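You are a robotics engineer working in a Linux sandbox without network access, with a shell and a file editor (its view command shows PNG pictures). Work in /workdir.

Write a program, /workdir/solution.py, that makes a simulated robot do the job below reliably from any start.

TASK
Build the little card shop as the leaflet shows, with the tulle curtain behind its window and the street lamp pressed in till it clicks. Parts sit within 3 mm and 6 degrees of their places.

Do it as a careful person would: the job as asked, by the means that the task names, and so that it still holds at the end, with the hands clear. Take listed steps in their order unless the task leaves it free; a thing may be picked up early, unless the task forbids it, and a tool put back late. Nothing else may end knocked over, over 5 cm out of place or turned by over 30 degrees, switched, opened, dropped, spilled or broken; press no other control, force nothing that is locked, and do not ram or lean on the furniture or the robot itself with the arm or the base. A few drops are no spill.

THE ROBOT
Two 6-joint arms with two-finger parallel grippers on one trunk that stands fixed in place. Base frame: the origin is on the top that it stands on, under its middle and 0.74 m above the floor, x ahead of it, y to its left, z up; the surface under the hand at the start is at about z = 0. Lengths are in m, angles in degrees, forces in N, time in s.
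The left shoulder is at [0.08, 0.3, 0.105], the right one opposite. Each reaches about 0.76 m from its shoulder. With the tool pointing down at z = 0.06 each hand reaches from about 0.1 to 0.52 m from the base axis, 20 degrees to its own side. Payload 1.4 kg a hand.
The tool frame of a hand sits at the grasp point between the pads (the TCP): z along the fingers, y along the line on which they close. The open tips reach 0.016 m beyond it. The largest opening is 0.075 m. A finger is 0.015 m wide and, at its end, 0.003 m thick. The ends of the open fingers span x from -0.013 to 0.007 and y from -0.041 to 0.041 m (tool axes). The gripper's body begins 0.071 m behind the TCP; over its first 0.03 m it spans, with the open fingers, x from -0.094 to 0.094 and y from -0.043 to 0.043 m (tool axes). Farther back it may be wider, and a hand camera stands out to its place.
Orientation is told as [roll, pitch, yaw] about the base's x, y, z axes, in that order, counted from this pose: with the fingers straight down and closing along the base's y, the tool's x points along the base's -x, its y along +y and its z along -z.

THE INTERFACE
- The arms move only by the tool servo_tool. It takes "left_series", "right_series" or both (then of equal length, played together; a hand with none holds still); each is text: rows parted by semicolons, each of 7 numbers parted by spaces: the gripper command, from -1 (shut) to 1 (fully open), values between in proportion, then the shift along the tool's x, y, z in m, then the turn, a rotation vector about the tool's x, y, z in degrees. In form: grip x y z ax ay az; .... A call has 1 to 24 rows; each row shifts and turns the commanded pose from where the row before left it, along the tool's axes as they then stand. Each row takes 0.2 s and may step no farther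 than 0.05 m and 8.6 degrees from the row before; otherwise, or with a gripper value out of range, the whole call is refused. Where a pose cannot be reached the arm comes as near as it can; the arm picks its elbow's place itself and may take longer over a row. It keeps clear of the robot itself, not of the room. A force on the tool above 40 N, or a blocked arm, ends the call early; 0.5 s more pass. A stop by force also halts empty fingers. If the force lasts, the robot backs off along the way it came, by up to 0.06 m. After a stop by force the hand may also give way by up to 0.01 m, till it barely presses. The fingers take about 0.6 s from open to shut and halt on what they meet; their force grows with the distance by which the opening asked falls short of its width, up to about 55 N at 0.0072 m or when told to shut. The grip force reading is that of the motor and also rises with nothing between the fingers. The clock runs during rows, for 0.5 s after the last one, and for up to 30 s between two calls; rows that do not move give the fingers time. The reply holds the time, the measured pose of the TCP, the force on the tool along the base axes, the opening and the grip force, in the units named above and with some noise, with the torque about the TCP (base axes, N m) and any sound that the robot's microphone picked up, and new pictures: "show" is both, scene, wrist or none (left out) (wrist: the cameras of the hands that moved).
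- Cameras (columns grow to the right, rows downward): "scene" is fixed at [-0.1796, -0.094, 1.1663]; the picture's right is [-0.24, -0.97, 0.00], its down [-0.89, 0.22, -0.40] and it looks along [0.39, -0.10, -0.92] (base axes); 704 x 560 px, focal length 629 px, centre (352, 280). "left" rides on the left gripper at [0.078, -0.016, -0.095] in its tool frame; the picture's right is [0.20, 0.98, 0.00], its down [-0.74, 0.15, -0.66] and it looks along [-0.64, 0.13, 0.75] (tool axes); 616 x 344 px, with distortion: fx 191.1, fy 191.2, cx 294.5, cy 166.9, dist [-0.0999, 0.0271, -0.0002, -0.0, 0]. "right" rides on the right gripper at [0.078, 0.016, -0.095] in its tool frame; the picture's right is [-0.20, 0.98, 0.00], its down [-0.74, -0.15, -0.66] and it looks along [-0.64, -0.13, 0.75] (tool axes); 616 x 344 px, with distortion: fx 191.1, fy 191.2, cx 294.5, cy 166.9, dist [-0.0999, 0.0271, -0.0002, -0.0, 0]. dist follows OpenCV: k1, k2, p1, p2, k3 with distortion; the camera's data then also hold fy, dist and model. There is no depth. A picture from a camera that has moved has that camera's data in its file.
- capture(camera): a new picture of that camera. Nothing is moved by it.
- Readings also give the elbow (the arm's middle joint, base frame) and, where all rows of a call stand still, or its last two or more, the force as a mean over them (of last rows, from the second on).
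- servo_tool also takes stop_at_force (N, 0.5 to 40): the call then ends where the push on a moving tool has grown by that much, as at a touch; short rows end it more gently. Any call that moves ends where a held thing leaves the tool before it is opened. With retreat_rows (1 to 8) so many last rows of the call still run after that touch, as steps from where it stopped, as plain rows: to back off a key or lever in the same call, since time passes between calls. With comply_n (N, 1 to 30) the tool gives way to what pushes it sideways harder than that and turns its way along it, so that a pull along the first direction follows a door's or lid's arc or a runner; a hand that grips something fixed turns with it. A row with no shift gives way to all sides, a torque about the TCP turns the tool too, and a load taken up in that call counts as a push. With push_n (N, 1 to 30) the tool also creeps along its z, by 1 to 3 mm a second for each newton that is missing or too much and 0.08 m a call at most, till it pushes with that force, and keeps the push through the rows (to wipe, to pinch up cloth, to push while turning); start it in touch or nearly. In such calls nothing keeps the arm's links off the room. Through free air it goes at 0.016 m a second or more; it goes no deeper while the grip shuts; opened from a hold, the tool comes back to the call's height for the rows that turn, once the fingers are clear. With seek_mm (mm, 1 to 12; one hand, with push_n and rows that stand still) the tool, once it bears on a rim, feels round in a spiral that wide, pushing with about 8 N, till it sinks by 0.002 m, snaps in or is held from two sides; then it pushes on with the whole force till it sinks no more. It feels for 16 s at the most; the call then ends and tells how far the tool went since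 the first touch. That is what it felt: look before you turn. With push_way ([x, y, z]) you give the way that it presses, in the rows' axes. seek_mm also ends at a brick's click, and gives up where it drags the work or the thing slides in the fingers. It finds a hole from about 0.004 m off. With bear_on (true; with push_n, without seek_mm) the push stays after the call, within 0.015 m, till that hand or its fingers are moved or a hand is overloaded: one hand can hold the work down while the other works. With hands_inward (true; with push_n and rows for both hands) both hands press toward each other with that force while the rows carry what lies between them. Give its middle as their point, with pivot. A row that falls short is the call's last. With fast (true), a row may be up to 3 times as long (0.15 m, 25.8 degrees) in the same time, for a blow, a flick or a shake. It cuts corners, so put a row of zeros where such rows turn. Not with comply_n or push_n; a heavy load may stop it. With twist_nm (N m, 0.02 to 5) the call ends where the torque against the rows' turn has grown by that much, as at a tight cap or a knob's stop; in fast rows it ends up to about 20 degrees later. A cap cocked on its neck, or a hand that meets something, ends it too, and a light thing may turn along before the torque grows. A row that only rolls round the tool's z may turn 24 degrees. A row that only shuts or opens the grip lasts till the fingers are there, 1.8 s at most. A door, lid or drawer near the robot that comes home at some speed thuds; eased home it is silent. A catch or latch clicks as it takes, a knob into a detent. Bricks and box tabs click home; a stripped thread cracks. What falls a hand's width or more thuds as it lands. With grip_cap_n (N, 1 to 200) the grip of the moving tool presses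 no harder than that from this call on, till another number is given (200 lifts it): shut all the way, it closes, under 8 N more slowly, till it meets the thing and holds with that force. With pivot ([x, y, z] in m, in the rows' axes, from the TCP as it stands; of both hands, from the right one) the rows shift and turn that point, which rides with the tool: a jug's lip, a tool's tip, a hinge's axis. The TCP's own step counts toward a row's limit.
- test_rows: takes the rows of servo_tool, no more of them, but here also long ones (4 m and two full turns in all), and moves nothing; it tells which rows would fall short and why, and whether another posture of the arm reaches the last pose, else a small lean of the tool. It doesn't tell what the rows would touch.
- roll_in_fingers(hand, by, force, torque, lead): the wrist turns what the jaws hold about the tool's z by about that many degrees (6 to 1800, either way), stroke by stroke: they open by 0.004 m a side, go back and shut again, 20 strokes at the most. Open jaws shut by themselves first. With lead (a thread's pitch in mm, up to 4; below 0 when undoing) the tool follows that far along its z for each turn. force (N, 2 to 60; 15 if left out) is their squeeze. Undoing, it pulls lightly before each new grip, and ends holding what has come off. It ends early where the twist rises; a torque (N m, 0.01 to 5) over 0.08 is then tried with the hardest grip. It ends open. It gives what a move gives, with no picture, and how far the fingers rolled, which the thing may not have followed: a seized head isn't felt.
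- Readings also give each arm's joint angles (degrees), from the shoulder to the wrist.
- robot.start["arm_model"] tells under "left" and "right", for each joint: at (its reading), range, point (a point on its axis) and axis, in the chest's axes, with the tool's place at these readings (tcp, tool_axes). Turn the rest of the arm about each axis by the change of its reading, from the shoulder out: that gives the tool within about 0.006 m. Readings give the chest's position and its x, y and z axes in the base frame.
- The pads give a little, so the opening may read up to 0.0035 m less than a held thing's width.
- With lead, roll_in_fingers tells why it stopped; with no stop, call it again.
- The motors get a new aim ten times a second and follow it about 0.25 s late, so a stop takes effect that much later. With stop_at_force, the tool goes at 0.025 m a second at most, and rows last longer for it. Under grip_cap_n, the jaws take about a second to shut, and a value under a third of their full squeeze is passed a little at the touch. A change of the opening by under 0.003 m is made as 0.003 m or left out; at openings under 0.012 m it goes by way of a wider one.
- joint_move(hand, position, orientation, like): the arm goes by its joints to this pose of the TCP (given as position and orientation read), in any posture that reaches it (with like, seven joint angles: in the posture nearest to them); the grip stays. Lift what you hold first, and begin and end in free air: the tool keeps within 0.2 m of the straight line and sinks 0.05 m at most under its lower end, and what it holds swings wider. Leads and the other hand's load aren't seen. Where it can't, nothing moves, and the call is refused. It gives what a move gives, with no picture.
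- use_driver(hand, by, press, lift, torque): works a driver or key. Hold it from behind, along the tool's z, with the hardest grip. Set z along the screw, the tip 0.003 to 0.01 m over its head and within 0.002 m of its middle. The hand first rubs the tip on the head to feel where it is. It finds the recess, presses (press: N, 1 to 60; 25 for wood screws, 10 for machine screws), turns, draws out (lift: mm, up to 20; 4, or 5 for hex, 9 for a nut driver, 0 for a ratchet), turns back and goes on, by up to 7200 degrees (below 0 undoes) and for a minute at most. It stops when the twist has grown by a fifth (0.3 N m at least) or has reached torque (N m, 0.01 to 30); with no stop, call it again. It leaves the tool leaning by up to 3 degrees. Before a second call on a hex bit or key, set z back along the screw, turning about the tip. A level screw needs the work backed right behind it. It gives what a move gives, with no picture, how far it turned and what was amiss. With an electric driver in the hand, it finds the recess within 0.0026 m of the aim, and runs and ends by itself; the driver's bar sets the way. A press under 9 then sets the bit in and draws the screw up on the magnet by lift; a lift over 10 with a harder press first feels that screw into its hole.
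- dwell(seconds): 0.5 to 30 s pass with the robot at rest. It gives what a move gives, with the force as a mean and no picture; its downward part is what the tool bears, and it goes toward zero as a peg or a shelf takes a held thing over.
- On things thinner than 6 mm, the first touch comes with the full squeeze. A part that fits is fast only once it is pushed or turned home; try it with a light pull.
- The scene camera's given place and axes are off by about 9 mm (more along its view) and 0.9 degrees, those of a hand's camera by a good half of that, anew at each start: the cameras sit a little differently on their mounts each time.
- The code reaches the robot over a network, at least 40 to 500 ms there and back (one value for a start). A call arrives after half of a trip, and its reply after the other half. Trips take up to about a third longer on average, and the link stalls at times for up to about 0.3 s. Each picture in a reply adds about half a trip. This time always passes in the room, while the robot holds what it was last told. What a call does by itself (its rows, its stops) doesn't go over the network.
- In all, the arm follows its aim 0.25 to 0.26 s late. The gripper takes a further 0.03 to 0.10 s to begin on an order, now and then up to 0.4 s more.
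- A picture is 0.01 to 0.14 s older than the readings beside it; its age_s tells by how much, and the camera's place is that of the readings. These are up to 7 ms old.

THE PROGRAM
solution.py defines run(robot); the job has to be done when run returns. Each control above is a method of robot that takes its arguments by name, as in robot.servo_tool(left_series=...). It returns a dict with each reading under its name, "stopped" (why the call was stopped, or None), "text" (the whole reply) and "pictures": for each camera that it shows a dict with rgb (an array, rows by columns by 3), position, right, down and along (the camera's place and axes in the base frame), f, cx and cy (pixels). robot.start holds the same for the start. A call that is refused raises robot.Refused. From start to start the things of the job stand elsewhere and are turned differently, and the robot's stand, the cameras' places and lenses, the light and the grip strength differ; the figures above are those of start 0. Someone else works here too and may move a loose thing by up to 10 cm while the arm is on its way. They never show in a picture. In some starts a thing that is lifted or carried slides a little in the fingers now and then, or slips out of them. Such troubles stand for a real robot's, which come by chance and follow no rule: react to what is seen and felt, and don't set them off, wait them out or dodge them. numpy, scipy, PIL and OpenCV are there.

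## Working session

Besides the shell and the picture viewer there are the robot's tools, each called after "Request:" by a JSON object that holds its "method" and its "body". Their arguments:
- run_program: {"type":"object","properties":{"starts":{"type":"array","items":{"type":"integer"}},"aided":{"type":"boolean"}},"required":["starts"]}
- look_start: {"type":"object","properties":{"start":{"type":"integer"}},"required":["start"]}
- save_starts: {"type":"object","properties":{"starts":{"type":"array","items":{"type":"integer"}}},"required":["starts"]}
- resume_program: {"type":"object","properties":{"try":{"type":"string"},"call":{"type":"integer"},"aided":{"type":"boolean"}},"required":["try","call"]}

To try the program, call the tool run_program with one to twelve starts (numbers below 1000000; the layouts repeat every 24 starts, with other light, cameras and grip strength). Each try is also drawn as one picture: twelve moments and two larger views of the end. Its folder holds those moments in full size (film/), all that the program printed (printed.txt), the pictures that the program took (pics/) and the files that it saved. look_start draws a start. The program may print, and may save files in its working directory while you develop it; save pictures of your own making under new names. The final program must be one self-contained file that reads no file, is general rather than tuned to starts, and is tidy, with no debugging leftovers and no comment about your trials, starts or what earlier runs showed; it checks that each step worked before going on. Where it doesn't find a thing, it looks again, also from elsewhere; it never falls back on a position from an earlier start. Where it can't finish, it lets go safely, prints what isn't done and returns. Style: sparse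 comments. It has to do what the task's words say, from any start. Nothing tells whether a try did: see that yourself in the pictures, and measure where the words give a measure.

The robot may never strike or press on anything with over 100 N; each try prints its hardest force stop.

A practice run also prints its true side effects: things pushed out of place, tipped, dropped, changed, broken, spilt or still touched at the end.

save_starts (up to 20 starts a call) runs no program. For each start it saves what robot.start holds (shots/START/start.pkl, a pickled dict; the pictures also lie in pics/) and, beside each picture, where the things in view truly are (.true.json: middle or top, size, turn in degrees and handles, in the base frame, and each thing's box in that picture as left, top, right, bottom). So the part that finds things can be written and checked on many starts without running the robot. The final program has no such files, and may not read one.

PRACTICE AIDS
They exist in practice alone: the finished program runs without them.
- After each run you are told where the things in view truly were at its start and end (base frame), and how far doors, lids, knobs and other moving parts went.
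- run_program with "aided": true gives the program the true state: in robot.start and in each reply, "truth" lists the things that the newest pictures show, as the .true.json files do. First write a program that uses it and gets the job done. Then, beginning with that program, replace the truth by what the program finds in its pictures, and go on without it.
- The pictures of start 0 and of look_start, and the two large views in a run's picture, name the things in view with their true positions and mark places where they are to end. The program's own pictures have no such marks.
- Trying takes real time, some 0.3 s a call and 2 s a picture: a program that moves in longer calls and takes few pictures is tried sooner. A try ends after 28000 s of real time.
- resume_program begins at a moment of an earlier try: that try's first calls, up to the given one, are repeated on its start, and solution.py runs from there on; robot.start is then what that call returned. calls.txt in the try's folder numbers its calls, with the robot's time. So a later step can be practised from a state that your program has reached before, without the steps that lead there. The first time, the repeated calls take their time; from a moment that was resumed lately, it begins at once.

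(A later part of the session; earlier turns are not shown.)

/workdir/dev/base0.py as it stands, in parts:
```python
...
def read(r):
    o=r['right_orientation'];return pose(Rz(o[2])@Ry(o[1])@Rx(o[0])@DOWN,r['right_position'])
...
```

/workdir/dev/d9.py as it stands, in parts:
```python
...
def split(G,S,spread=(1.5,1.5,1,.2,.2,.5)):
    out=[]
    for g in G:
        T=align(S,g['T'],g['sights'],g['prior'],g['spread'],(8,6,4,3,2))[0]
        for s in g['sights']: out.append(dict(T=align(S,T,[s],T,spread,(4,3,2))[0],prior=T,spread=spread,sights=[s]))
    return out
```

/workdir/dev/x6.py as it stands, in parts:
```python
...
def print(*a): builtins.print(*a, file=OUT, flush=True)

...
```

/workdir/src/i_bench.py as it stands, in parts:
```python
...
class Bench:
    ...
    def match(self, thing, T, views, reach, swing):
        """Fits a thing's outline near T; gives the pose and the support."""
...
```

Request:
{"method": "run_program", "body": {"starts": [2,4,6,16,21,23,9,15], "aided": true}}

```text
start 2: the program ran to its end; ended at 294 s after 134 calls; force stops 0; side effects: none; picture: runs/026_start2/film.png
truly, at the start (base frame, m): shop plinth middle [0.256, -0.348, 0.051], turned -97.0 degrees; striped rear wall middle [0.438, -0.128, 0.048], turned -90.0 degrees; short side wall middle [0.27, -0.168, 0.048], turned -90.0 degrees; short side wall middle [0.326, -0.088, 0.048], turned -90.0 degrees; shop front wall middle [0.382, -0.128, 0.048], turned -90.0 degrees; tulle curtain middle [0.214, -0.168, 0.045], turned -90.0 degrees; arched gate middle [0.212, -0.078, 0.04], turned -90.0 degrees; little shop counter middle [0.402, -0.458, 0.017], turned 118.0 degrees; little rose pot middle [0.44, -0.37, 0.016], turned 174.0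 degrees; little rose pot middle [0.073, -0.577, 0.016], turned 152.0 degrees; lattice roof middle [0.381, -0.652, 0.023], turned -106.0 degrees; roof sign middle [0.268, -0.083, 0.024], turned -90.0 degrees; brick chimney middle [0.233, -0.552, 0.017], turned 106.0 degrees; little street lamp middle [0.277, -0.646, 0.038], turned 87.0 degrees; blue house page middle [0.37, 0.295, 0.005], turned -92.0 degrees; card shop leaflet middle [0.581, -0.356, 0.133], turned -87.0 degrees
truly, at the end (base frame, m): shop plinth middle [0.256, -0.348, 0.051], turned -97.0 degrees; striped rear wall middle [0.438, -0.128, 0.048], turned -90.0 degrees; short side wall middle [0.27, -0.168, 0.048], turned -90.0 degrees; short side wall middle [0.326, -0.088, 0.048], turned -90.0 degrees; shop front wall middle [0.382, -0.128, 0.048], turned -90.0 degrees; tulle curtain middle [0.214, -0.168, 0.045], turned -90.0 degrees; arched gate middle [0.212, -0.078, 0.04], turned -90.0 degrees; little dress form middle [0.13, -0.27, 0.035], turned 1.0 degrees; little shop counter middle [0.294, -0.319, 0.025], turned 83.0 degrees; little rose pot middle [0.44, -0.37, 0.016], turned 174.0 degrees; little rose pot middle [0.073, -0.577, 0.016], turned 152.0 degrees; lattice roof middle [0.381, -0.652, 0.023], turned -106.0 degrees; roof sign middle [0.268, -0.083, 0.024], turned -90.0 degrees; brick chimney middle [0.233, -0.552, 0.017], turned 106.0 degrees; little street lamp middle [0.277, -0.646, 0.038], turned 87.0 degrees; blue house page middle [0.37, 0.295, 0.005], turned -92.0 degrees

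start 4: the program ran to its end; ended at 1018 s after 699 calls; force stops 0; side effects: none; picture: runs/026_start4/film.png
truly, at the start (base frame, m): shop plinth middle [0.337, -0.335, 0.051], turned 175.0 degrees; striped rear wall middle [0.41, -0.138, 0.048], turned -95.0 degrees; short side wall middle [0.239, -0.164, 0.048], turned -95.0 degrees; short side wall middle [0.301, -0.089, 0.048], turned -95.0 degrees; shop front wall middle [0.354, -0.133, 0.048], turned -95.0 degrees; tulle curtain middle [0.183, -0.159, 0.045], turned -95.0 degrees; arched gate middle [0.189, -0.069, 0.04], turned -95.0 degrees; little dress form middle [0.095, -0.414, 0.035], turned 62.0 degrees; little shop counter middle [0.26, -0.564, 0.017], turned -137.0 degrees; little rose pot middle [0.145, -0.435, 0.016], turned -12.0 degrees; little rose pot middle [0.057, -0.574, 0.016], turned -46.0 degrees; lattice roof middle [0.374, -0.565, 0.023], turned 82.0 degrees; roof sign middle [0.245, -0.079, 0.024], turned -95.0 degrees; brick chimney middle [0.195, -0.534, 0.017], turned 122.0 degrees; little street lamp middle [0.194, -0.576, 0.038], turned 107.0 degrees; blue house page middle [0.37, 0.295, 0.005], turned -92.0 degrees
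truly, at the end (base frame, m): shop plinth middle [0.336, -0.336, 0.051], turned 176.0 degrees; striped rear wall middle [0.332, -0.398, 0.058], turned 177.0 degrees; short side wall middle [0.264, -0.351, 0.058], turned 86.0 degrees; short side wall middle [0.407, -0.361, 0.058], turned -93.0 degrees; shop front wall middle [0.344, -0.132, 0.048], turned -94.0 degrees; tulle curtain middle [0.31, -0.327, 0.047], turned 177.0 degrees; arched gate middle [0.185, -0.069, 0.04], turned -94.0 degrees; little dress form middle [0.31, -0.348, 0.043], turned -173.0 degrees; little shop counter middle [0.368, -0.373, 0.025], turned -4.0 degrees; little rose pot middle [0.145, -0.435, 0.016], turned -12.0 degrees; little rose pot middle [0.057, -0.574, 0.016], turned -46.0 degrees; lattice roof middle [0.374, -0.565, 0.023], turned 82.0 degrees; roof sign middle [0.239, -0.078, 0.024], turned -94.0 degrees; brick chimney middle [0.195, -0.534, 0.017], turned 122.0 degrees; little street lamp middle [0.194, -0.576, 0.038], turned 107.0 degrees; blue house page middle [0.37, 0.295, 0.005], turned -92.0 degrees

start 6: the program ran to its end; ended at 2540 s after 1661 calls; force stops 0; side effects: cs lamp is still touched; picture: runs/026_start6/film.png
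truly, at the start (base frame, m): shop plinth middle [0.285, -0.32, 0.051], turned -90.0 degrees; striped rear wall middle [0.414, -0.07, 0.048], turned -86.0 degrees; short side wall middle [0.249, -0.122, 0.048], turned -86.0 degrees; short side wall middle [0.299, -0.038, 0.048], turned -86.0 degrees; shop front wall middle [0.358, -0.074, 0.048], turned -86.0 degrees; tulle curtain middle [0.193, -0.125, 0.045], turned -86.0 degrees; arched gate middle [0.185, -0.036, 0.04], turned -86.0 degrees; little dress form middle [0.417, -0.288, 0.035], turned 30.0 degrees; little shop counter middle [0.154, -0.274, 0.017], turned 148.0 degrees; little rose pot middle [0.344, -0.517, 0.016], turned 39.0 degrees; little rose pot middle [0.286, -0.51, 0.016], turned -66.0 degrees; lattice roof middle [0.382, -0.674, 0.023], turned 83.0 degrees; roof sign middle [0.242, -0.037, 0.024], turned -86.0 degrees; brick chimney middle [0.136, -0.518, 0.017], turned 112.0 degrees; little street lamp middle [0.246, -0.641, 0.038], turned 111.0 degrees; blue house page middle [0.37, 0.345, 0.005], turned -92.0 degrees
truly, at the end (base frame, m): shop plinth middle [0.287, -0.322, 0.051], turned -88.0 degrees; striped rear wall middle [0.349, -0.32, 0.058], turned 92.0 degrees; short side wall middle [0.309, -0.394, 0.058], turned -179.0 degrees; short side wall middle [0.305, -0.25, 0.058], turned -178.0 degrees; shop front wall middle [0.265, -0.322, 0.058], turned -88.0 degrees; tulle curtain middle [0.28, -0.348, 0.047], turned 91.0 degrees; arched gate middle [0.247, -0.285, 0.042], turned 93.0 degrees; little dress form middle [0.301, -0.347, 0.043], turned -164.0 degrees; little shop counter middle [0.32, -0.287, 0.025], turned -89.0 degrees; little rose pot middle [0.231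, -0.37, 0.024], turned 23.0 degrees; little rose pot middle [0.229, -0.33, 0.024], turned -66.0 degrees; lattice roof middle [0.382, -0.674, 0.023], turned 83.0 degrees; roof sign middle [0.246, -0.037, 0.024], turned -86.0 degrees; brick chimney middle [0.136, -0.518, 0.017], turned 112.0 degrees; little street lamp middle [0.228, -0.251, 0.059], turned -160.0 degrees; blue house page middle [0.37, 0.345, 0.005], turned -92.0 degrees

start 16: the program ran to its end; ended at 1032 s after 643 calls; force stops 0; side effects: none; picture: runs/026_start16/film.png
truly, at the start (base frame, m): shop plinth middle [0.332, -0.299, 0.051], turned -14.0 degrees; striped rear wall middle [0.422, -0.092, 0.048], turned -95.0 degrees; short side wall middle [0.251, -0.117, 0.048], turned -95.0 degrees; short side wall middle [0.314, -0.043, 0.048], turned -95.0 degrees; shop front wall middle [0.366, -0.087, 0.048], turned -95.0 degrees; tulle curtain middle [0.195, -0.113, 0.045], turned -95.0 degrees; arched gate middle [0.202, -0.023, 0.04], turned -95.0 degrees; little dress form middle [0.101, -0.535, 0.035], turned 69.0 degrees; little shop counter middle [0.161, -0.373, 0.017], turned -172.0 degrees; little rose pot middle [0.217, -0.511, 0.016], turned 149.0 degrees; little rose pot middle [0.039, -0.577, 0.016], turned 21.0 degrees; lattice roof middle [0.394, -0.521, 0.023], turned -85.0 degrees; roof sign middle [0.257, -0.033, 0.024], turned -95.0 degrees; brick chimney middle [0.037, -0.47, 0.017], turned 79.0 degrees; little street lamp middle [0.372, -0.637, 0.038], turned 81.0 degrees; blue house page middle [0.37, 0.345, 0.005], turned -92.0 degrees
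truly, at the end (base frame, m): shop plinth middle [0.331, -0.299, 0.051], turned -9.0 degrees; short side wall middle [0.406, -0.291, 0.058], turned -99.0 degrees; shop front wall middle [0.356, -0.134, 0.048], turned -95.0 degrees; tulle curtain middle [0.356, -0.311, 0.047], turned 172.0 degrees; little rose pot middle [0.217, -0.511, 0.016], turned 149.0 degrees; little rose pot middle [0.039, -0.577, 0.016], turned 21.0 degrees; lattice roof middle [0.394, -0.521, 0.023], turned -85.0 degrees; roof sign middle [0.255, -0.033, 0.024], turned -95.0 degrees; brick chimney middle [0.037, -0.47, 0.017], turned 79.0 degrees; little street lamp middle [0.372, -0.637, 0.038], turned 81.0 degrees; blue house page middle [0.37, 0.345, 0.005], turned -92.0 degrees; slotted panel stand middle [0.307, -0.082, 0.009], turned -95.0 degrees; brass thumb nut middle [0.27, 0.18, 0.006], turned 90.0 degrees; shop-front cover middle [0.218, 0.3, 0.006], turned -88.0 degrees; wooden spacer bead middle [0.218, 0.19, 0.005], turned 90.0 degrees; brass thumb nut middle [0.27, 0.124, 0.006], turned 90.0 degrees

start 21: the program ran to its end; ended at 1088 s after 625 calls; force stops 0; side effects: none; picture: runs/026_start21/film.png
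truly, at the start (base frame, m): shop plinth middle [0.324, -0.297, 0.051], turned -29.0 degrees; striped rear wall middle [0.435, -0.075, 0.048], turned -90.0 degrees; short side wall middle [0.267, -0.115, 0.048], turned -90.0 degrees; short side wall middle [0.323, -0.035, 0.048], turned -90.0 degrees; shop front wall middle [0.379, -0.075, 0.048], turned -90.0 degrees; tulle curtain middle [0.211, -0.115, 0.045], turned -90.0 degrees; arched gate middle [0.21, -0.025, 0.04], turned -90.0 degrees; little dress form middle [0.13, -0.427, 0.035], turned 17.0 degrees; little shop counter middle [0.19, -0.549, 0.017], turned 100.0 degrees; little rose pot middle [0.138, -0.532, 0.016], turned -159.0 degrees; little rose pot middle [0.188, -0.624, 0.016], turned 58.0 degrees; lattice roof middle [0.391, -0.582, 0.023], turned -106.0 degrees; roof sign middle [0.266, -0.03, 0.024], turned -90.0 degrees; brick chimney middle [0.243, -0.496, 0.017], turned 43.0 degrees; little street lamp middle [0.181, -0.496, 0.038], turned 113.0 degrees; blue house page middle [0.37, 0.345, 0.005], turned -92.0 degrees
truly, at the end (base frame, m): shop plinth middle [0.323, -0.297, 0.051], turned -27.0 degrees; striped rear wall middle [0.352, -0.242, 0.058], turned 152.0 degrees; short side wall middle [0.396, -0.313, 0.058], turned -118.0 degrees; short side wall middle [0.269, -0.247, 0.058], turned -118.0 degrees; shop front wall middle [0.314, -0.317, 0.058], turned -28.0 degrees; tulle curtain middle [0.345, -0.311, 0.046], turned 153.0 degrees; arched gate middle [0.271, -0.314, 0.042], turned 154.0 degrees; little dress form middle [0.353, -0.297, 0.043], turned -130.0 degrees; little shop counter middle [0.308, -0.252, 0.025], turned 152.0 degrees; little rose pot middle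 [0.302, -0.351, 0.024], turned 102.0 degrees; little rose pot middle [0.337, -0.37, 0.024], turned 120.0 degrees; lattice roof middle [0.391, -0.582, 0.023], turned -106.0 degrees; roof sign middle [0.266, -0.03, 0.024], turned -90.0 degrees; brick chimney middle [0.243, -0.496, 0.017], turned 43.0 degrees; little street lamp middle [0.225, -0.314, 0.046], turned 43.0 degrees; blue house page middle [0.37, 0.345, 0.005], turned -92.0 degrees

start 23: the program ran to its end; ended at 342 s after 171 calls; force stops 0; side effects: cs curtain is still touched; picture: runs/026_start23/film.png
truly, at the start (base frame, m): shop plinth middle [0.155, -0.528, 0.051], turned -172.0 degrees; striped rear wall middle [0.388, -0.267, 0.048], turned -87.0 degrees; short side wall middle [0.222, -0.314, 0.048], turned -87.0 degrees; short side wall middle [0.274, -0.232, 0.048], turned -87.0 degrees; shop front wall middle [0.332, -0.269, 0.048], turned -87.0 degrees; tulle curtain middle [0.166, -0.317, 0.045], turned -87.0 degrees; arched gate middle [0.16, -0.227, 0.04], turned -87.0 degrees; little dress form middle [0.053, -0.827, 0.035], turned 86.0 degrees; little shop counter middle [0.199, -0.827, 0.017], turned 60.0 degrees; little rose pot middle [0.363, -0.438, 0.016], turned 54.0 degrees; little rose pot middle [0.087, -0.754, 0.016], turned -105.0 degrees; lattice roof middle [0.38, -0.658, 0.023], turned -65.0 degrees; roof sign middle [0.216, -0.23, 0.024], turned -87.0 degrees; brick chimney middle [0.213, -0.75, 0.017], turned -115.0 degrees; little street lamp middle [0.26, -0.851, 0.038], turned 119.0 degrees; pink house page middle [0.37, 0.415, 0.005], turned -88.0 degrees
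truly, at the end (base frame, m): shop plinth middle [0.176, -0.581, 0.051], turned -172.0 degrees; striped rear wall middle [0.388, -0.267, 0.048], turned -87.0 degrees; short side wall middle [0.222, -0.314, 0.048], turned -87.0 degrees; short side wall middle [0.274, -0.232, 0.048], turned -87.0 degrees; shop front wall middle [0.332, -0.269, 0.048], turned -87.0 degrees; tulle curtain middle [0.164, -0.317, 0.061], turned -88.0 degrees; arched gate middle [0.16, -0.227, 0.04], turned -87.0 degrees; little dress form middle [0.152, -0.599, 0.043], turned 141.0 degrees; little shop counter middle [0.214, -0.61, 0.025], turned -172.0 degrees; little rose pot middle [0.363, -0.438, 0.016], turned 54.0 degrees; little rose pot middle [0.087, -0.754, 0.016], turned -105.0 degrees; lattice roof middle [0.38, -0.658, 0.023], turned -65.0 degrees; roof sign middle [0.216, -0.23, 0.024], turned -87.0 degrees; brick chimney middle [0.213, -0.75, 0.017], turned -115.0 degrees; little street lamp middle [0.26, -0.851, 0.038], turned 119.0 degrees; slotted panel stand middle [0.274, -0.272, 0.009], turned -87.0 degrees

start 9: the program ran to its end; ended at 650 s after 389 calls; force stops 0; side effects: cs side0 is still touched; picture: runs/026_start9/film.png
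truly, at the start (base frame, m): shop plinth middle [0.214, -0.43, 0.051], turned 85.0 degrees; striped rear wall middle [0.422, -0.192, 0.048], turned -83.0 degrees; short side wall middle [0.26, -0.251, 0.048], turned -83.0 degrees; short side wall middle [0.306, -0.165, 0.048], turned -83.0 degrees; shop front wall middle [0.367, -0.199, 0.048], turned -83.0 degrees; tulle curtain middle [0.204, -0.258, 0.045], turned -83.0 degrees; arched gate middle [0.193, -0.168, 0.04], turned -83.0 degrees; little dress form middle [0.432, -0.353, 0.035], turned 96.0 degrees; little shop counter middle [0.253, -0.611, 0.017], turned 20.0 degrees; little rose pot middle [0.388, -0.504, 0.016], turned 126.0 degrees; little rose pot middle [0.193, -0.672, 0.016], turned -58.0 degrees; lattice roof middle [0.377, -0.656, 0.023], turned 96.0 degrees; roof sign middle [0.249, -0.167, 0.024], turned -83.0 degrees; brick chimney middle [0.106, -0.619, 0.017], turned 105.0 degrees; little street lamp middle [0.237, -0.72, 0.038], turned 117.0 degrees; blue house page middle [0.37, 0.245, 0.005], turned -92.0 degrees
truly, at the end (base frame, m): shop plinth middle [0.214, -0.43, 0.051], turned 84.0 degrees; striped rear wall middle [0.153, -0.424, 0.058], turned 84.0 degrees; short side wall middle [0.252, -0.258, 0.164], turned -84.0 degrees; short side wall middle [0.187, -0.5, 0.058], turned 174.0 degrees; shop front wall middle [0.363, -0.199, 0.048], turned -84.0 degrees; tulle curtain middle [0.225, -0.405, 0.047], turned -95.0 degrees; arched gate middle [0.192, -0.168, 0.04], turned -84.0 degrees; little dress form middle [0.202, -0.403, 0.043], turned 120.0 degrees; little shop counter middle [0.176, -0.461, 0.025], turned 84.0 degrees; little rose pot middle [0.388, -0.504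, 0.016], turned 126.0 degrees; little rose pot middle [0.193, -0.672, 0.016], turned -58.0 degrees; lattice roof middle [0.377, -0.656, 0.023], turned 96.0 degrees; roof sign middle [0.248, -0.167, 0.024], turned -84.0 degrees; brick chimney middle [0.106, -0.619, 0.017], turned 105.0 degrees; little street lamp middle [0.237, -0.72, 0.038], turned 117.0 degrees; blue house page middle [0.37, 0.245, 0.005], turned -92.0 degrees

start 15: the program ran to its end; ended at 1573 s after 1084 calls; force stops 0; side effects: cs lamp is still touched; picture: runs/026_start15/film.png
truly, at the start (base frame, m): shop plinth middle [0.282, -0.385, 0.051], turned 8.0 degrees; striped rear wall middle [0.407, -0.185, 0.048], turned -89.0 degrees; short side wall middle [0.24, -0.226, 0.048], turned -89.0 degrees; short side wall middle [0.295, -0.146, 0.048], turned -89.0 degrees; shop front wall middle [0.351, -0.185, 0.048], turned -89.0 degrees; tulle curtain middle [0.184, -0.227, 0.045], turned -89.0 degrees; arched gate middle [0.181, -0.137, 0.04], turned -89.0 degrees; little dress form middle [0.043, -0.624, 0.035], turned 74.0 degrees; little shop counter middle [0.377, -0.722, 0.017], turned 162.0 degrees; little rose pot middle [0.07, -0.48, 0.016], turned -83.0 degrees; little rose pot middle [0.303, -0.56, 0.016], turned -71.0 degrees; lattice roof middle [0.405, -0.597, 0.023], turned -83.0 degrees; roof sign middle [0.238, -0.141, 0.024], turned -89.0 degrees; brick chimney middle [0.005, -0.734, 0.017], turned -146.0 degrees; little street lamp middle [0.27, -0.686, 0.038], turned 112.0 degrees; blue house page middle [0.37, 0.245, 0.005], turned -92.0 degrees
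truly, at the end (base frame, m): shop plinth middle [0.282, -0.384, 0.051], turned 8.0 degrees; striped rear wall middle [0.273, -0.323, 0.058], turned -172.0 degrees; short side wall middle [0.351, -0.354, 0.058], turned 98.0 degrees; short side wall middle [0.208, -0.374, 0.058], turned 98.0 degrees; shop front wall middle [0.284, -0.406, 0.058], turned 8.0 degrees; tulle curtain middle [0.303, -0.389, 0.051], turned -174.0 degrees; arched gate middle [0.249, -0.428, 0.042], turned -174.0 degrees; little dress form middle [0.305, -0.367, 0.043], turned 66.0 degrees; little shop counter middle [0.243, -0.355, 0.025], turned 8.0 degrees; little rose pot middle [0.296, -0.441, 0.024], turned -90.0 degrees; little rose pot middle [0.335, -0.435, 0.024], turned 176.0 degrees; lattice roof middle [0.405, -0.597, 0.023], turned -83.0 degrees; roof sign middle [0.237, -0.141, 0.024], turned -89.0 degrees; brick chimney middle [0.005, -0.734, 0.017], turned -146.0 degrees; little street lamp middle [0.462, -0.325, 0.233], turned -177.0 degrees; blue house page middle [0.37, 0.245, 0.005], turned -92.0 degrees
```

```bash
cd /workdir && cat > dev/sum.py <<'E'
import sys,glob,re
for f in sorted(glob.glob('/workdir/runs/%03d_start*/dev.txt'%int(sys.argv[1]))):
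    if len(sys.argv)>2 and f.split('start')[1].split('/')[0] not in sys.argv[2:]: continue
    t=open(f).read();out=[];last=None
    for l in t.split('\n'):
        if l.startswith('=='): name=l[3:].split(' cost')[0];tries=0;cur=len(out);out.append('')
        if re.match(r'   lower (-2|75|-4|2) ',l):
            tries+=1
            if tries>2: out[cur]='%s x%d'%(name,tries)
        if 'SLID' in l: out.append('slid '+name+l[l.index('['):-5].replace('  ',' '))
        m=re.match(r' (examine|clicked) ?(.*?) ?([\d.]+ \[.*?\])? ?TRUE \[(.*)\] tilt (\d+)',l)
        if m:
            v=[float(x) for x in m[4].split()]
            if max(map(abs,v[:2]))>2.4 or abs(v[2])>1.6 or int(m[5])>4: out.append('BAD %s %s t%s'%(m[2] or 'lamp',[round(x,1) for x in v[:3]],m[5]))
        if l and not l.startswith((' ','==')) and l!=last: out.append(l[:110]);last=l
    print(f.split('/')[3][4:],' | '.join(o for o in out if o))
E
python dev/sum.py 26
```

```text
start15 curtain x20 | curtain: the plinth is not where it was | BAD curtain [-5.9, 0.1, -0.0] t9 | BAD curtain [-5.9, 0.1, 0.0] t9 | left pot: the plinth is not where it was | lamp x32 | lamp: the plinth is not where it was | slid lamp[ 0.25 -0.75 0.5 ] | lamp: out of reach | TROUBLE the lamp could not be set in
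start16 curtain x9 | BAD curtain [0.7, -6.8, 0.0] t11 | right wall x4 | slid right wall[-0.25 3.  -3. ] | BAD curtain [0.9, -6.5, -0.0] t11 | front wall x4 | front wall: no grasp will do | TROUBLE the front wall could not be set in
start2 dress form: no grasp will do | TROUBLE the dress form could not be set in
start21 left pot: the left pot is not where it was | left pot x5 | right pot: the plinth is not where it was | BAD lamp [0.9, 2.5, 0.9] t0 | BAD curtain [-0.0, 5.5, 0.0] t11 | curtain: no grasp will do | TROUBLE the curtain could not be set in
start23 curtain: no way up for the hand | TROUBLE the curtain could not be set in
start4 dress form: the hand did not get where it was sent | curtain x13 | gate: the rack is not where it was | gate: the hand did not get where it was sent | BAD gate [207.3, -216.8, -2.0] t5 | gate: the gate is not where it was | gate: the hand did not get where it was sent | gate: the gate is nowhere to be seen | gate: the hand did not get where it was sent | TROUBLE the gate could not be set in
start6 counter: the hand did not get where it was sent | BAD curtain [-0.3, -7.5, 0.0] t11 | curtain x4 | BAD curtain [-0.1, 6.1, -0.0] t11 | rear wall: the hand did not get where it was sent | front wall: the hand did not get where it was sent | lamp x96 | slid lamp[ 0.5 -1.25 0.75] | slid lamp[ 0.5  0.25 -2.75] | slid lamp[ 0.75 -1.75 -3. ] | lamp: the plinth is not where it was | slid lamp[ 0.  -0.75 0. ] | slid lamp[ 0.  -0.75 0. ] | TROUBLE the lamp could not be set in
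start9 BAD curtain [-0.7, 6.6, -0.0] t11 | BAD curtain [-0.7, 6.6, 0.0] t11 | right wall: out of reach | TROUBLE the right wall could not be set in
```

```bash
cd /workdir && ls && wc -l src/*.py && cat src/a_geom.py src/c_parts.py
```

```text
dev
kin0.py
mk.sh
pics
runs
shots
solution.py
src
start0
t1.py
t2.py
t3.py
t4.py
t5.py
t6.py
t7.py
t8.py
t9.py
v
  169 src/a_geom.py
  112 src/b_shape.py
  177 src/c_parts.py
  197 src/d_view.py
  142 src/e_board.py
   60 src/e_search.py
   28 src/f_calib.py
  205 src/g_arm.py
   57 src/h_plan.py
  285 src/i_bench.py
  200 src/j_build.py
  134 src/k_job.py
 1766 total
"""Builds the little card shop with the right arm and its hand camera.

Lengths are in mm and angles in degrees; poses are 4x4 matrices.
"""
import contextlib
import functools
import itertools
import math

import cv2
import numpy as np
from scipy.optimize import least_squares
from scipy.spatial import cKDTree
from scipy.spatial.transform import Rotation


# ---------------------------------------------------------------- poses

EYE = np.eye(4)


def shift(x=0., y=0., z=0.):
    x, y, z = np.broadcast_arrays(x, y, z)
    T = np.tile(np.eye(4), x.shape + (1, 1))
    T[..., :3, 3] = np.stack([x, y, z], -1)
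    return T


def turn(axis, angle):
    a = np.radians(angle)
    i, j = {'x': (1, 2), 'y': (2, 0), 'z': (0, 1)}[axis]
    T = np.tile(np.eye(4), np.shape(a) + (1, 1))
    T[..., i, i] = T[..., j, j] = np.cos(a)
    T[..., j, i], T[..., i, j] = np.sin(a), -np.sin(a)
    return T


def frame(v):
    """Pose from a shift and a rotation vector."""
    v = np.asarray(v, float)
    T = shift(v[..., 0], v[..., 1], v[..., 2])
    R = Rotation.from_rotvec(v[..., 3:].reshape(-1, 3), degrees=True).as_matrix()
    T[..., :3, :3] = R.reshape(v.shape[:-1] + (3, 3))
    return T


def vector(T):
    w = Rotation.from_matrix(T[..., :3, :3].reshape(-1, 3, 3)).as_rotvec(degrees=True)
    return np.concatenate([T[..., :3, 3], w.reshape(T.shape[:-2] + (3,))], -1)


def inv(T):
    U = T.copy()
    U[..., :3, :3] = np.swapaxes(T[..., :3, :3], -1, -2)
    U[..., :3, 3] = -(U[..., :3, :3] @ T[..., :3, 3:])[..., 0]
    return U


def apply(T, X):
    """Points (n, 3) under one pose or a stack of poses."""
    return np.asarray(X, float) @ np.swapaxes(T[..., :3, :3], -1, -2) + T[..., None, :3, 3]


def unit(v):
    return v / (np.linalg.norm(v, axis=-1, keepdims=True) + 1e-12)


def wrap(angle):
    return (angle + 180) % 360 - 180


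def yaw_of(T):
    return np.degrees(np.arctan2(T[..., 1, 0], T[..., 0, 0]))


def tilt_of(T):
    return np.degrees(np.arccos(np.clip(T[..., 2, 2], -1, 1)))


def fallen(T):
    return tilt_of(T) > 25


def level(T, z):
    return shift(T[0, 3], T[1, 3], z) @ turn('z', yaw_of(T))


def grid(*axes):
    return np.stack(np.meshgrid(*axes, indexing='ij'), -1).reshape(-1, len(axes)).astype(float)


def span(reach, step):
    n = round(reach / step)
    return np.arange(-n, n + 1) * step


# ---------------------------------------------------------------- the arm

DOWN = turn('y', 180)
BASE = np.array([60., -300., 0.])
WRIST_TO_TCP = shift(44, 0, 166.3)
LOWEST = np.array([-148, -88, 27, -88, 2, -118.])
HIGHEST = np.array([173, 118, 175, 88, 178, 118.])
MOUNT = np.array([[-.20277, -.73895, -.64252, 76.71], [.97923, -.15286, -.13323, 16.4],
                  [.00023, -.65619, .7546, -93.86], [0, 0, 0, 1]])
MOUNT = frame(vector(MOUNT))


class Kinematics:
    """The arm as its motors read it or, given a calibration, as it truly stands.

    A calibration holds six joint offsets, the camera's shift and turn on its mount,
    and the height and lean of the arm's stand.
    """

    def __init__(self, calibration=None):
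        self.values = x = np.zeros(15) if calibration is None else calibration
        self.give = 0 if calibration is None else np.array([0, .35, 0, -.48, -.35, 0])
        self.mount = MOUNT @ frame(x[6:12])
        self.stand = shift(*BASE) @ shift(230) @ frame([0, 0, *x[12:], 0]) @ shift(-230)

    def error(self, q):
        lean = q - 90 * np.eye(6)[4]
        lean[..., 3] = q[..., 1:4].sum(-1) - 180
        return self.values[:6] + self.give * np.sin(np.radians(lean))

    def links(self, q):
        """Frames of the shoulder, elbow, forearm end and TCP."""
        q = np.asarray(q, float)
        q = np.moveaxis(q + self.error(q), -1, 0)
        shoulder = self.stand @ turn('z', q[0]) @ shift(20, 0, 105) @ turn('y', q[1])
        elbow = shoulder @ shift(0, 0, 264) @ turn('y', q[2] - 90)
        forearm = elbow @ shift(245, 0, 60) @ turn('y', q[3] - 90)
        wrist = forearm @ shift(0, 0, -74) @ turn('x', 90 - q[4]) @ turn('z', -q[5]) @ DOWN
        return shoulder, elbow, forearm, wrist @ WRIST_TO_TCP

    def pose(self, q):
        return self.links(q)[-1]

    def joints(self, T):
        """Motor angles for poses of the TCP, NaN where out of reach."""
        W = inv(self.stand) @ T @ inv(WRIST_TO_TCP)
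        x, y, z = np.moveaxis(W[..., :3, 3], -1, 0)
        swing = np.degrees(np.arctan2(y, x))
        M = turn('z', -swing) @ W @ DOWN
        pitch = np.arctan2(M[..., 0, 2], M[..., 2, 2])
        out, up = np.hypot(x, y) - 20 + 74 * np.sin(pitch), z - 105 + 74 * np.cos(pitch)
        a, b = 264, math.hypot(245, 60)
        cos = (out ** 2 + up ** 2 - a * a - b * b) / (2 * a * b)
        bend = np.arccos(np.where(np.abs(cos) < 1.01, cos.clip(-1, 1), np.nan))
        q2 = np.degrees(np.arctan2(out, up) - np.arctan2(b * np.sin(bend), a + b * np.cos(bend)))
        q3 = np.degrees(bend + math.atan2(60, 245))
        q = np.stack([swing, q2, q3, np.degrees(pitch) + 180 - q2 - q3,
                      90 + np.degrees(np.arcsin(np.clip(M[..., 1, 2], -1, 1))),
                      -np.degrees(np.arctan2(M[..., 1, 0], M[..., 1, 1]))], -1)
        return q - self.error(q - self.values[:6])

    def room(self, q):
        """Degrees left to the nearest joint limit."""
        low = LOWEST + np.maximum(-self.values[:6] - 2, 0)
        high = HIGHEST - np.maximum(self.values[:6] - 2, 0)
        return np.nan_to_num(np.minimum(q - low, high - q).min(-1), nan=-99)

    def jacobian(self, q, point):
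        """Motion, in its own axes, of a frame fixed to the tool, per degree of each joint."""
        return vector(inv(self.pose(q) @ point) @ self.pose(q + .01 * np.eye(6)) @ point).T / .01


MOTORS = Kinematics()


# ---------------------------------------------------------------- the kit

FLOOR, POST_TOP, RAIL_TOP, RACK_FLOOR, RIDGE, LANTERN = 16., 101., 18., 6., 46., 63.
UP = (0, 0, 1)
POSTS = list(itertools.product((-72, 72), (-22, 62)))
SOCKETS = [oblong(-53.5, -14.5, 23.5, 44.5, FLOOR), oblong(-7.5, 59.5, -10, -6, FLOOR),
           oblong(-58.5, -17.5, -41, -37, FLOOR), circle(11.5, FLOOR, 26, 14),
           circle(10.5, FLOOR, 6, -58), circle(10.5, FLOOR, 46, -58), circle(9.5, FLOOR, -80, -60)]


def rectangle(x0, x1, z0, z1):
    return [(x0, z0), (x1, z0), (x1, z1), (x0, z1)]


def arch(radius, centre, x=0.):
    a = np.linspace(0, np.pi, 13)
    return [(x - radius, 0), (x + radius, 0), *zip(x + radius * np.cos(a), centre + radius * np.sin(a))]


def card(width, height, *openings):
    return Shape([panel(rectangle(-width / 2, width / 2, 0, height))],
                 [(upright(m, side * 1.5), (0, side, 0)) for m in openings for side in (1, -1)], step=2)


PLINTH = Shape([box(-100, 100, -80, 80, 0, FLOOR)]
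               + [box(x - 7, x + 7, y - 7, y + 7, FLOOR, POST_TOP) for x, y in POSTS],
               [(outline, UP) for outline in SOCKETS], step=3)
RACK = Shape([box(-88, 88, -130, 130, 0, RACK_FLOOR)]
             + [box(-80, 80, y - 8, y + 8, RACK_FLOOR, RAIL_TOP) for y in span(112, 56)], step=4)
REAR_WALL, SIDE_WALL, SIGN = card(137, 84), card(77, 84), card(56, 36)
FRONT_WALL = card(137, 84, arch(16, 45, -38), rectangle(-4, 56, 14, 68))
CURTAIN = card(66, 78, rectangle(-28, 28, 14, 69))
GATE = Shape([panel(arch(20, 48))])
CARDS = CURTAIN, GATE, SIGN
COUNTER = Shape([box(-19, 19, -10, 10, 0, 34)])
CHIMNEY = Shape([box(-9, 9, -9, 9, 0, 34)])
DRESS_FORM = Shape([lathe((11, 0), (11, 7), (2.5, 10), (2.5, 19.5), (13, 19.5), (11.3, 30), (7.2, 42),
                          (9.7, 54), (9.5, 60.6), (2.5, 64), (2.5, 70))])
LAMP = Shape([lathe((9, 0), (9, 12), (3.8, 16.7), (3.8, 55.3), (6.6, 55.3), (7.4, 68.3), (8.7, 68.3), (.3, 76))])
POT = Shape([lathe((10, 0), (10, 14), (11.7, 18), (11.7, 23), (9.7, 28))])
ROOF = Shape([np.array([oblong(-85, 85, -55, 55, 0), oblong(-85, 85, -55, 55, 6),
                        oblong(-56, 56, -18, 18, 30)]), box(-52, 52, -15, 15, 30, RIDGE)],
             [(oblong(-44.5, 12.5, -2, 2, RIDGE), UP), (oblong(25.5, 44.5, -9.5, 9.5, RIDGE), UP)], step=2)

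# What the hand keeps out of: the leaflets, the scene camera's pole and the arm's own foot.
ROOM = Shape([np.array([oblong(480, 700, -1000, 500, 0), oblong(640, 700, -1000, 500, 280)]),
              box(-60, 55, -55, 55, 0, 500)], step=20)
ARM_FOOT = Shape([lathe((42, 0), (42, 150)) + BASE, box(-40, 40, -102, 102, 0, 8) + BASE], step=8)
CAMERA = Shape([box(-10, 100, -5, 38, -140, -85)], step=8)


@functools.cache
def hand_shape(gap):
    """The fingers at an opening and the gripper's body, in the tool's frame."""
    sections = [(-70, -92, 23), (-60, -84, 23), (-48, -68, 23), (-25, -41, 12.5), (-11, -26, 7.5), (15, -7, 3)]
    fingers = [np.array([oblong(back, 6, *sorted([side * gap / 2, side * (gap / 2 + thick)]), z)
                         for z, back, thick in sections]) for side in (1, -1)]
    return Shape(fingers + [box(-96, 6, -44, 44, -101, -69), box(-80, -10, -35, 35, -200, -101)], step=3)


# Shade, redness and blueness (logarithms, against the bare table), then the spread of each.
RED, BRICK = (-1.2, 1, .25, .5, .3, .2), (-1.05, .42, -.25, .3, .15, .25)
SLATE, BLACK = (-.85, .1, .1, .2, .07, .07), (-1.45, .08, .03, .45, .12, .15)
IRON, GLOW = (-1.6, -.03, 0, .5, .1, .15), (-.15, .02, -.35, .3, .08, .15)
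CLAY, ROSE = (-1.05, .5, -.45, .3, .15, .35), (-1.05, .4, .26, .6, .22, .13)
GREY, PALE = (-.5, -.01, .19, .35, .05, .05), (0, -.05, .16, .2, .05, .05)
PINK, GREEN = (-.47, .2, .11, .2, .12, .07), (-.43, -.1, -.03, .2, .12, .07)
WOOD, HOLE = (-.35, .15, -.2, .25, .07, .13), (-1.7, .1, .2, .6, .17, .1)


def dots(colour, xs, ys, zs):
    return [(point, colour) for point in grid(xs, ys, zs)]


PAINT = {
    PLINTH: dots(PALE, [-40, -15, 26, 75], [-68], [FLOOR]),
    RACK: dots(WOOD, [-80, 80], [-84, -28, 28, 84], [RACK_FLOOR]),
    REAR_WALL: dots(PINK, [-55, -20, 20, 55], [0], [54]),
    SIDE_WALL: dots(GREEN, [-20, 20], [0], [54]),
    COUNTER: dots(RED, [-15, 0, 15], [0], [10, 32]),
    CHIMNEY: dots(BRICK, [0], [0], [6, 16]) + dots(SLATE, [0], [0], [33]),
    DRESS_FORM: dots(BLACK, [0], [0], [4, 25, 42, 56]),
    LAMP: dots(IRON, [0], [0], [6, 25, 42]) + dots(GLOW, [0], [0], [61]),
    POT: dots(CLAY, [0], [0], [4, 14]) + dots(ROSE, [0], [0], [28]),
    ROOF: (dots(GREY, [-45, -30, 0, 18], [-9, 9], [RIDGE]) + dots(HOLE, [35], [0], [RIDGE])
           + dots(PALE, [-70, 0, 70], [-40, 40], [15])),
}


# For parts that may fall over: how they come to lie, and at what heights they are gripped then.
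ON_END, ON_FACE, ON_HEAD = turn('y', 90), turn('x', 90), turn('y', 180)
FALLEN = {COUNTER: ([ON_END, ON_FACE, ON_HEAD], [22, 26, 17, 12]), CHIMNEY: ([ON_END, ON_HEAD], [22, 26, 17, 12]),
          POT: ([turn('y', 85)], [20, 17]), DRESS_FORM: ([turn('y', 95)], [56]), LAMP: ([ON_END], [66])}


def attitudes(shape):
    """The ways in which a shape rests with its middle over the origin, upright first."""
    out = [EYE]
    for R in FALLEN.get(shape, [[]])[0]:
        corners = apply(R, shape.corners)
        out.append(shift(*-(corners.min(0) + corners.max(0))[:2] / 2, -corners[:, 2].min()) @ R)
    return out


class Thing:
    """Something that rests on the table, on another thing or in the hand; turns: its symmetry."""

    def __init__(self, name, shape, turns=1):
        self.name, self.shape, self.turns, self.round = name, shape, turns, turns > 4
        self.base, self.local, self.dropped = None, None, False

    @property
    def pose(self):
        return self.local if self.base is None else self.base.pose @ self.local

    @property
    def middle(self):
        return apply(self.pose, [(self.shape.low + self.shape.high) / 2])[0]

    def put(self, pose, base=None):
        self.base, self.local = base, pose if base is None else inv(base.pose) @ pose


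class Site:
    """A place for a part: where it enters its host (None: the table), and how far it goes in."""

    def __init__(self, host, mouth, depth, attitude=EYE):
        self.host, self.mouth, self.depth, self.attitude = host, mouth, depth, attitude
        self.local = shift(*mouth) @ shift(z=-depth) @ attitude

    @property
    def pose(self):
        return self.local if self.host is None else self.host.pose @ self.local

    def turned(self, angle):
        return Site(self.host, self.mouth, self.depth, self.attitude @ turn('z', angle))


class Part(Thing):
    """A piece of the kit; holds: the (x, z) at which it may be gripped, best first."""

    def __init__(self, name, shape, turns, home, holds, slot=None):
        super().__init__(name, shape, turns)
        self.home, self.holds, self.slot, self.seated = home, np.array(holds), slot, False


def kit(plinth, rack):
    """The parts in the leaflet's order."""
    def floor(x, y):
        return Site(plinth, (x, y, FLOOR), 8)

    def grooves(x, y, yaw=0):
        return Site(plinth, (x, y, POST_TOP), POST_TOP - FLOOR, turn('z', yaw))

    def slot(x, y):
        return Site(rack, (x, y, RAIL_TOP), RAIL_TOP - RACK_FLOOR)
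    roof = Part('roof', ROOF, 1, Site(plinth, (0, 20, POST_TOP), 6), grid([0, 15, -15], [47]))
    side = grid([0, 10, -10], [70, 77])
    front = [(-17, 76), (0, 80), (-17, 67), (-17, 58), (-32, 76), (20, 80)]
    return [
        Part('counter', COUNTER, 2, floor(-34, 34), grid([0, 7], [31, 36])),
        Part('dress form', DRESS_FORM, 24, floor(26, 14), [(0, 54)]),
        Part('curtain', CURTAIN, 2, floor(26, -8), grid([18, -18], [77]), slot(40, -112)),
        Part('rear wall', REAR_WALL, 2, grooves(0, 62), grid([0, 20, -20], [66, 76, 56]), slot(0, 112)),
        Part('left wall', SIDE_WALL, 2, grooves(-72, 20, 90), side, slot(-40, 0)),
        Part('right wall', SIDE_WALL, 2, grooves(72, 20, 90), side, slot(40, -56)),
        Part('gate', GATE, 2, floor(-38, -39), [(0, 60)], slot(-50, -112)),
        Part('front wall', FRONT_WALL, 1, grooves(0, -22), front, slot(0, 56)),
        Part('left pot', POT, 24, floor(6, -58), [(0, 27)]),
        Part('right pot', POT, 24, floor(46, -58), [(0, 27)]),
        Part('lamp', LAMP, 24, floor(-80, -60), [(0, 21), (0, LANTERN)]),
        roof,
        Part('chimney', CHIMNEY, 4, Site(roof, (35, 0, RIDGE), 8), grid([0], [28, 33])),
        Part('sign', SIGN, 2, Site(roof, (-16, 0, RIDGE), 8), grid([0, 10, -10], [31, 34]), slot(-45, -56)),
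    ]
```

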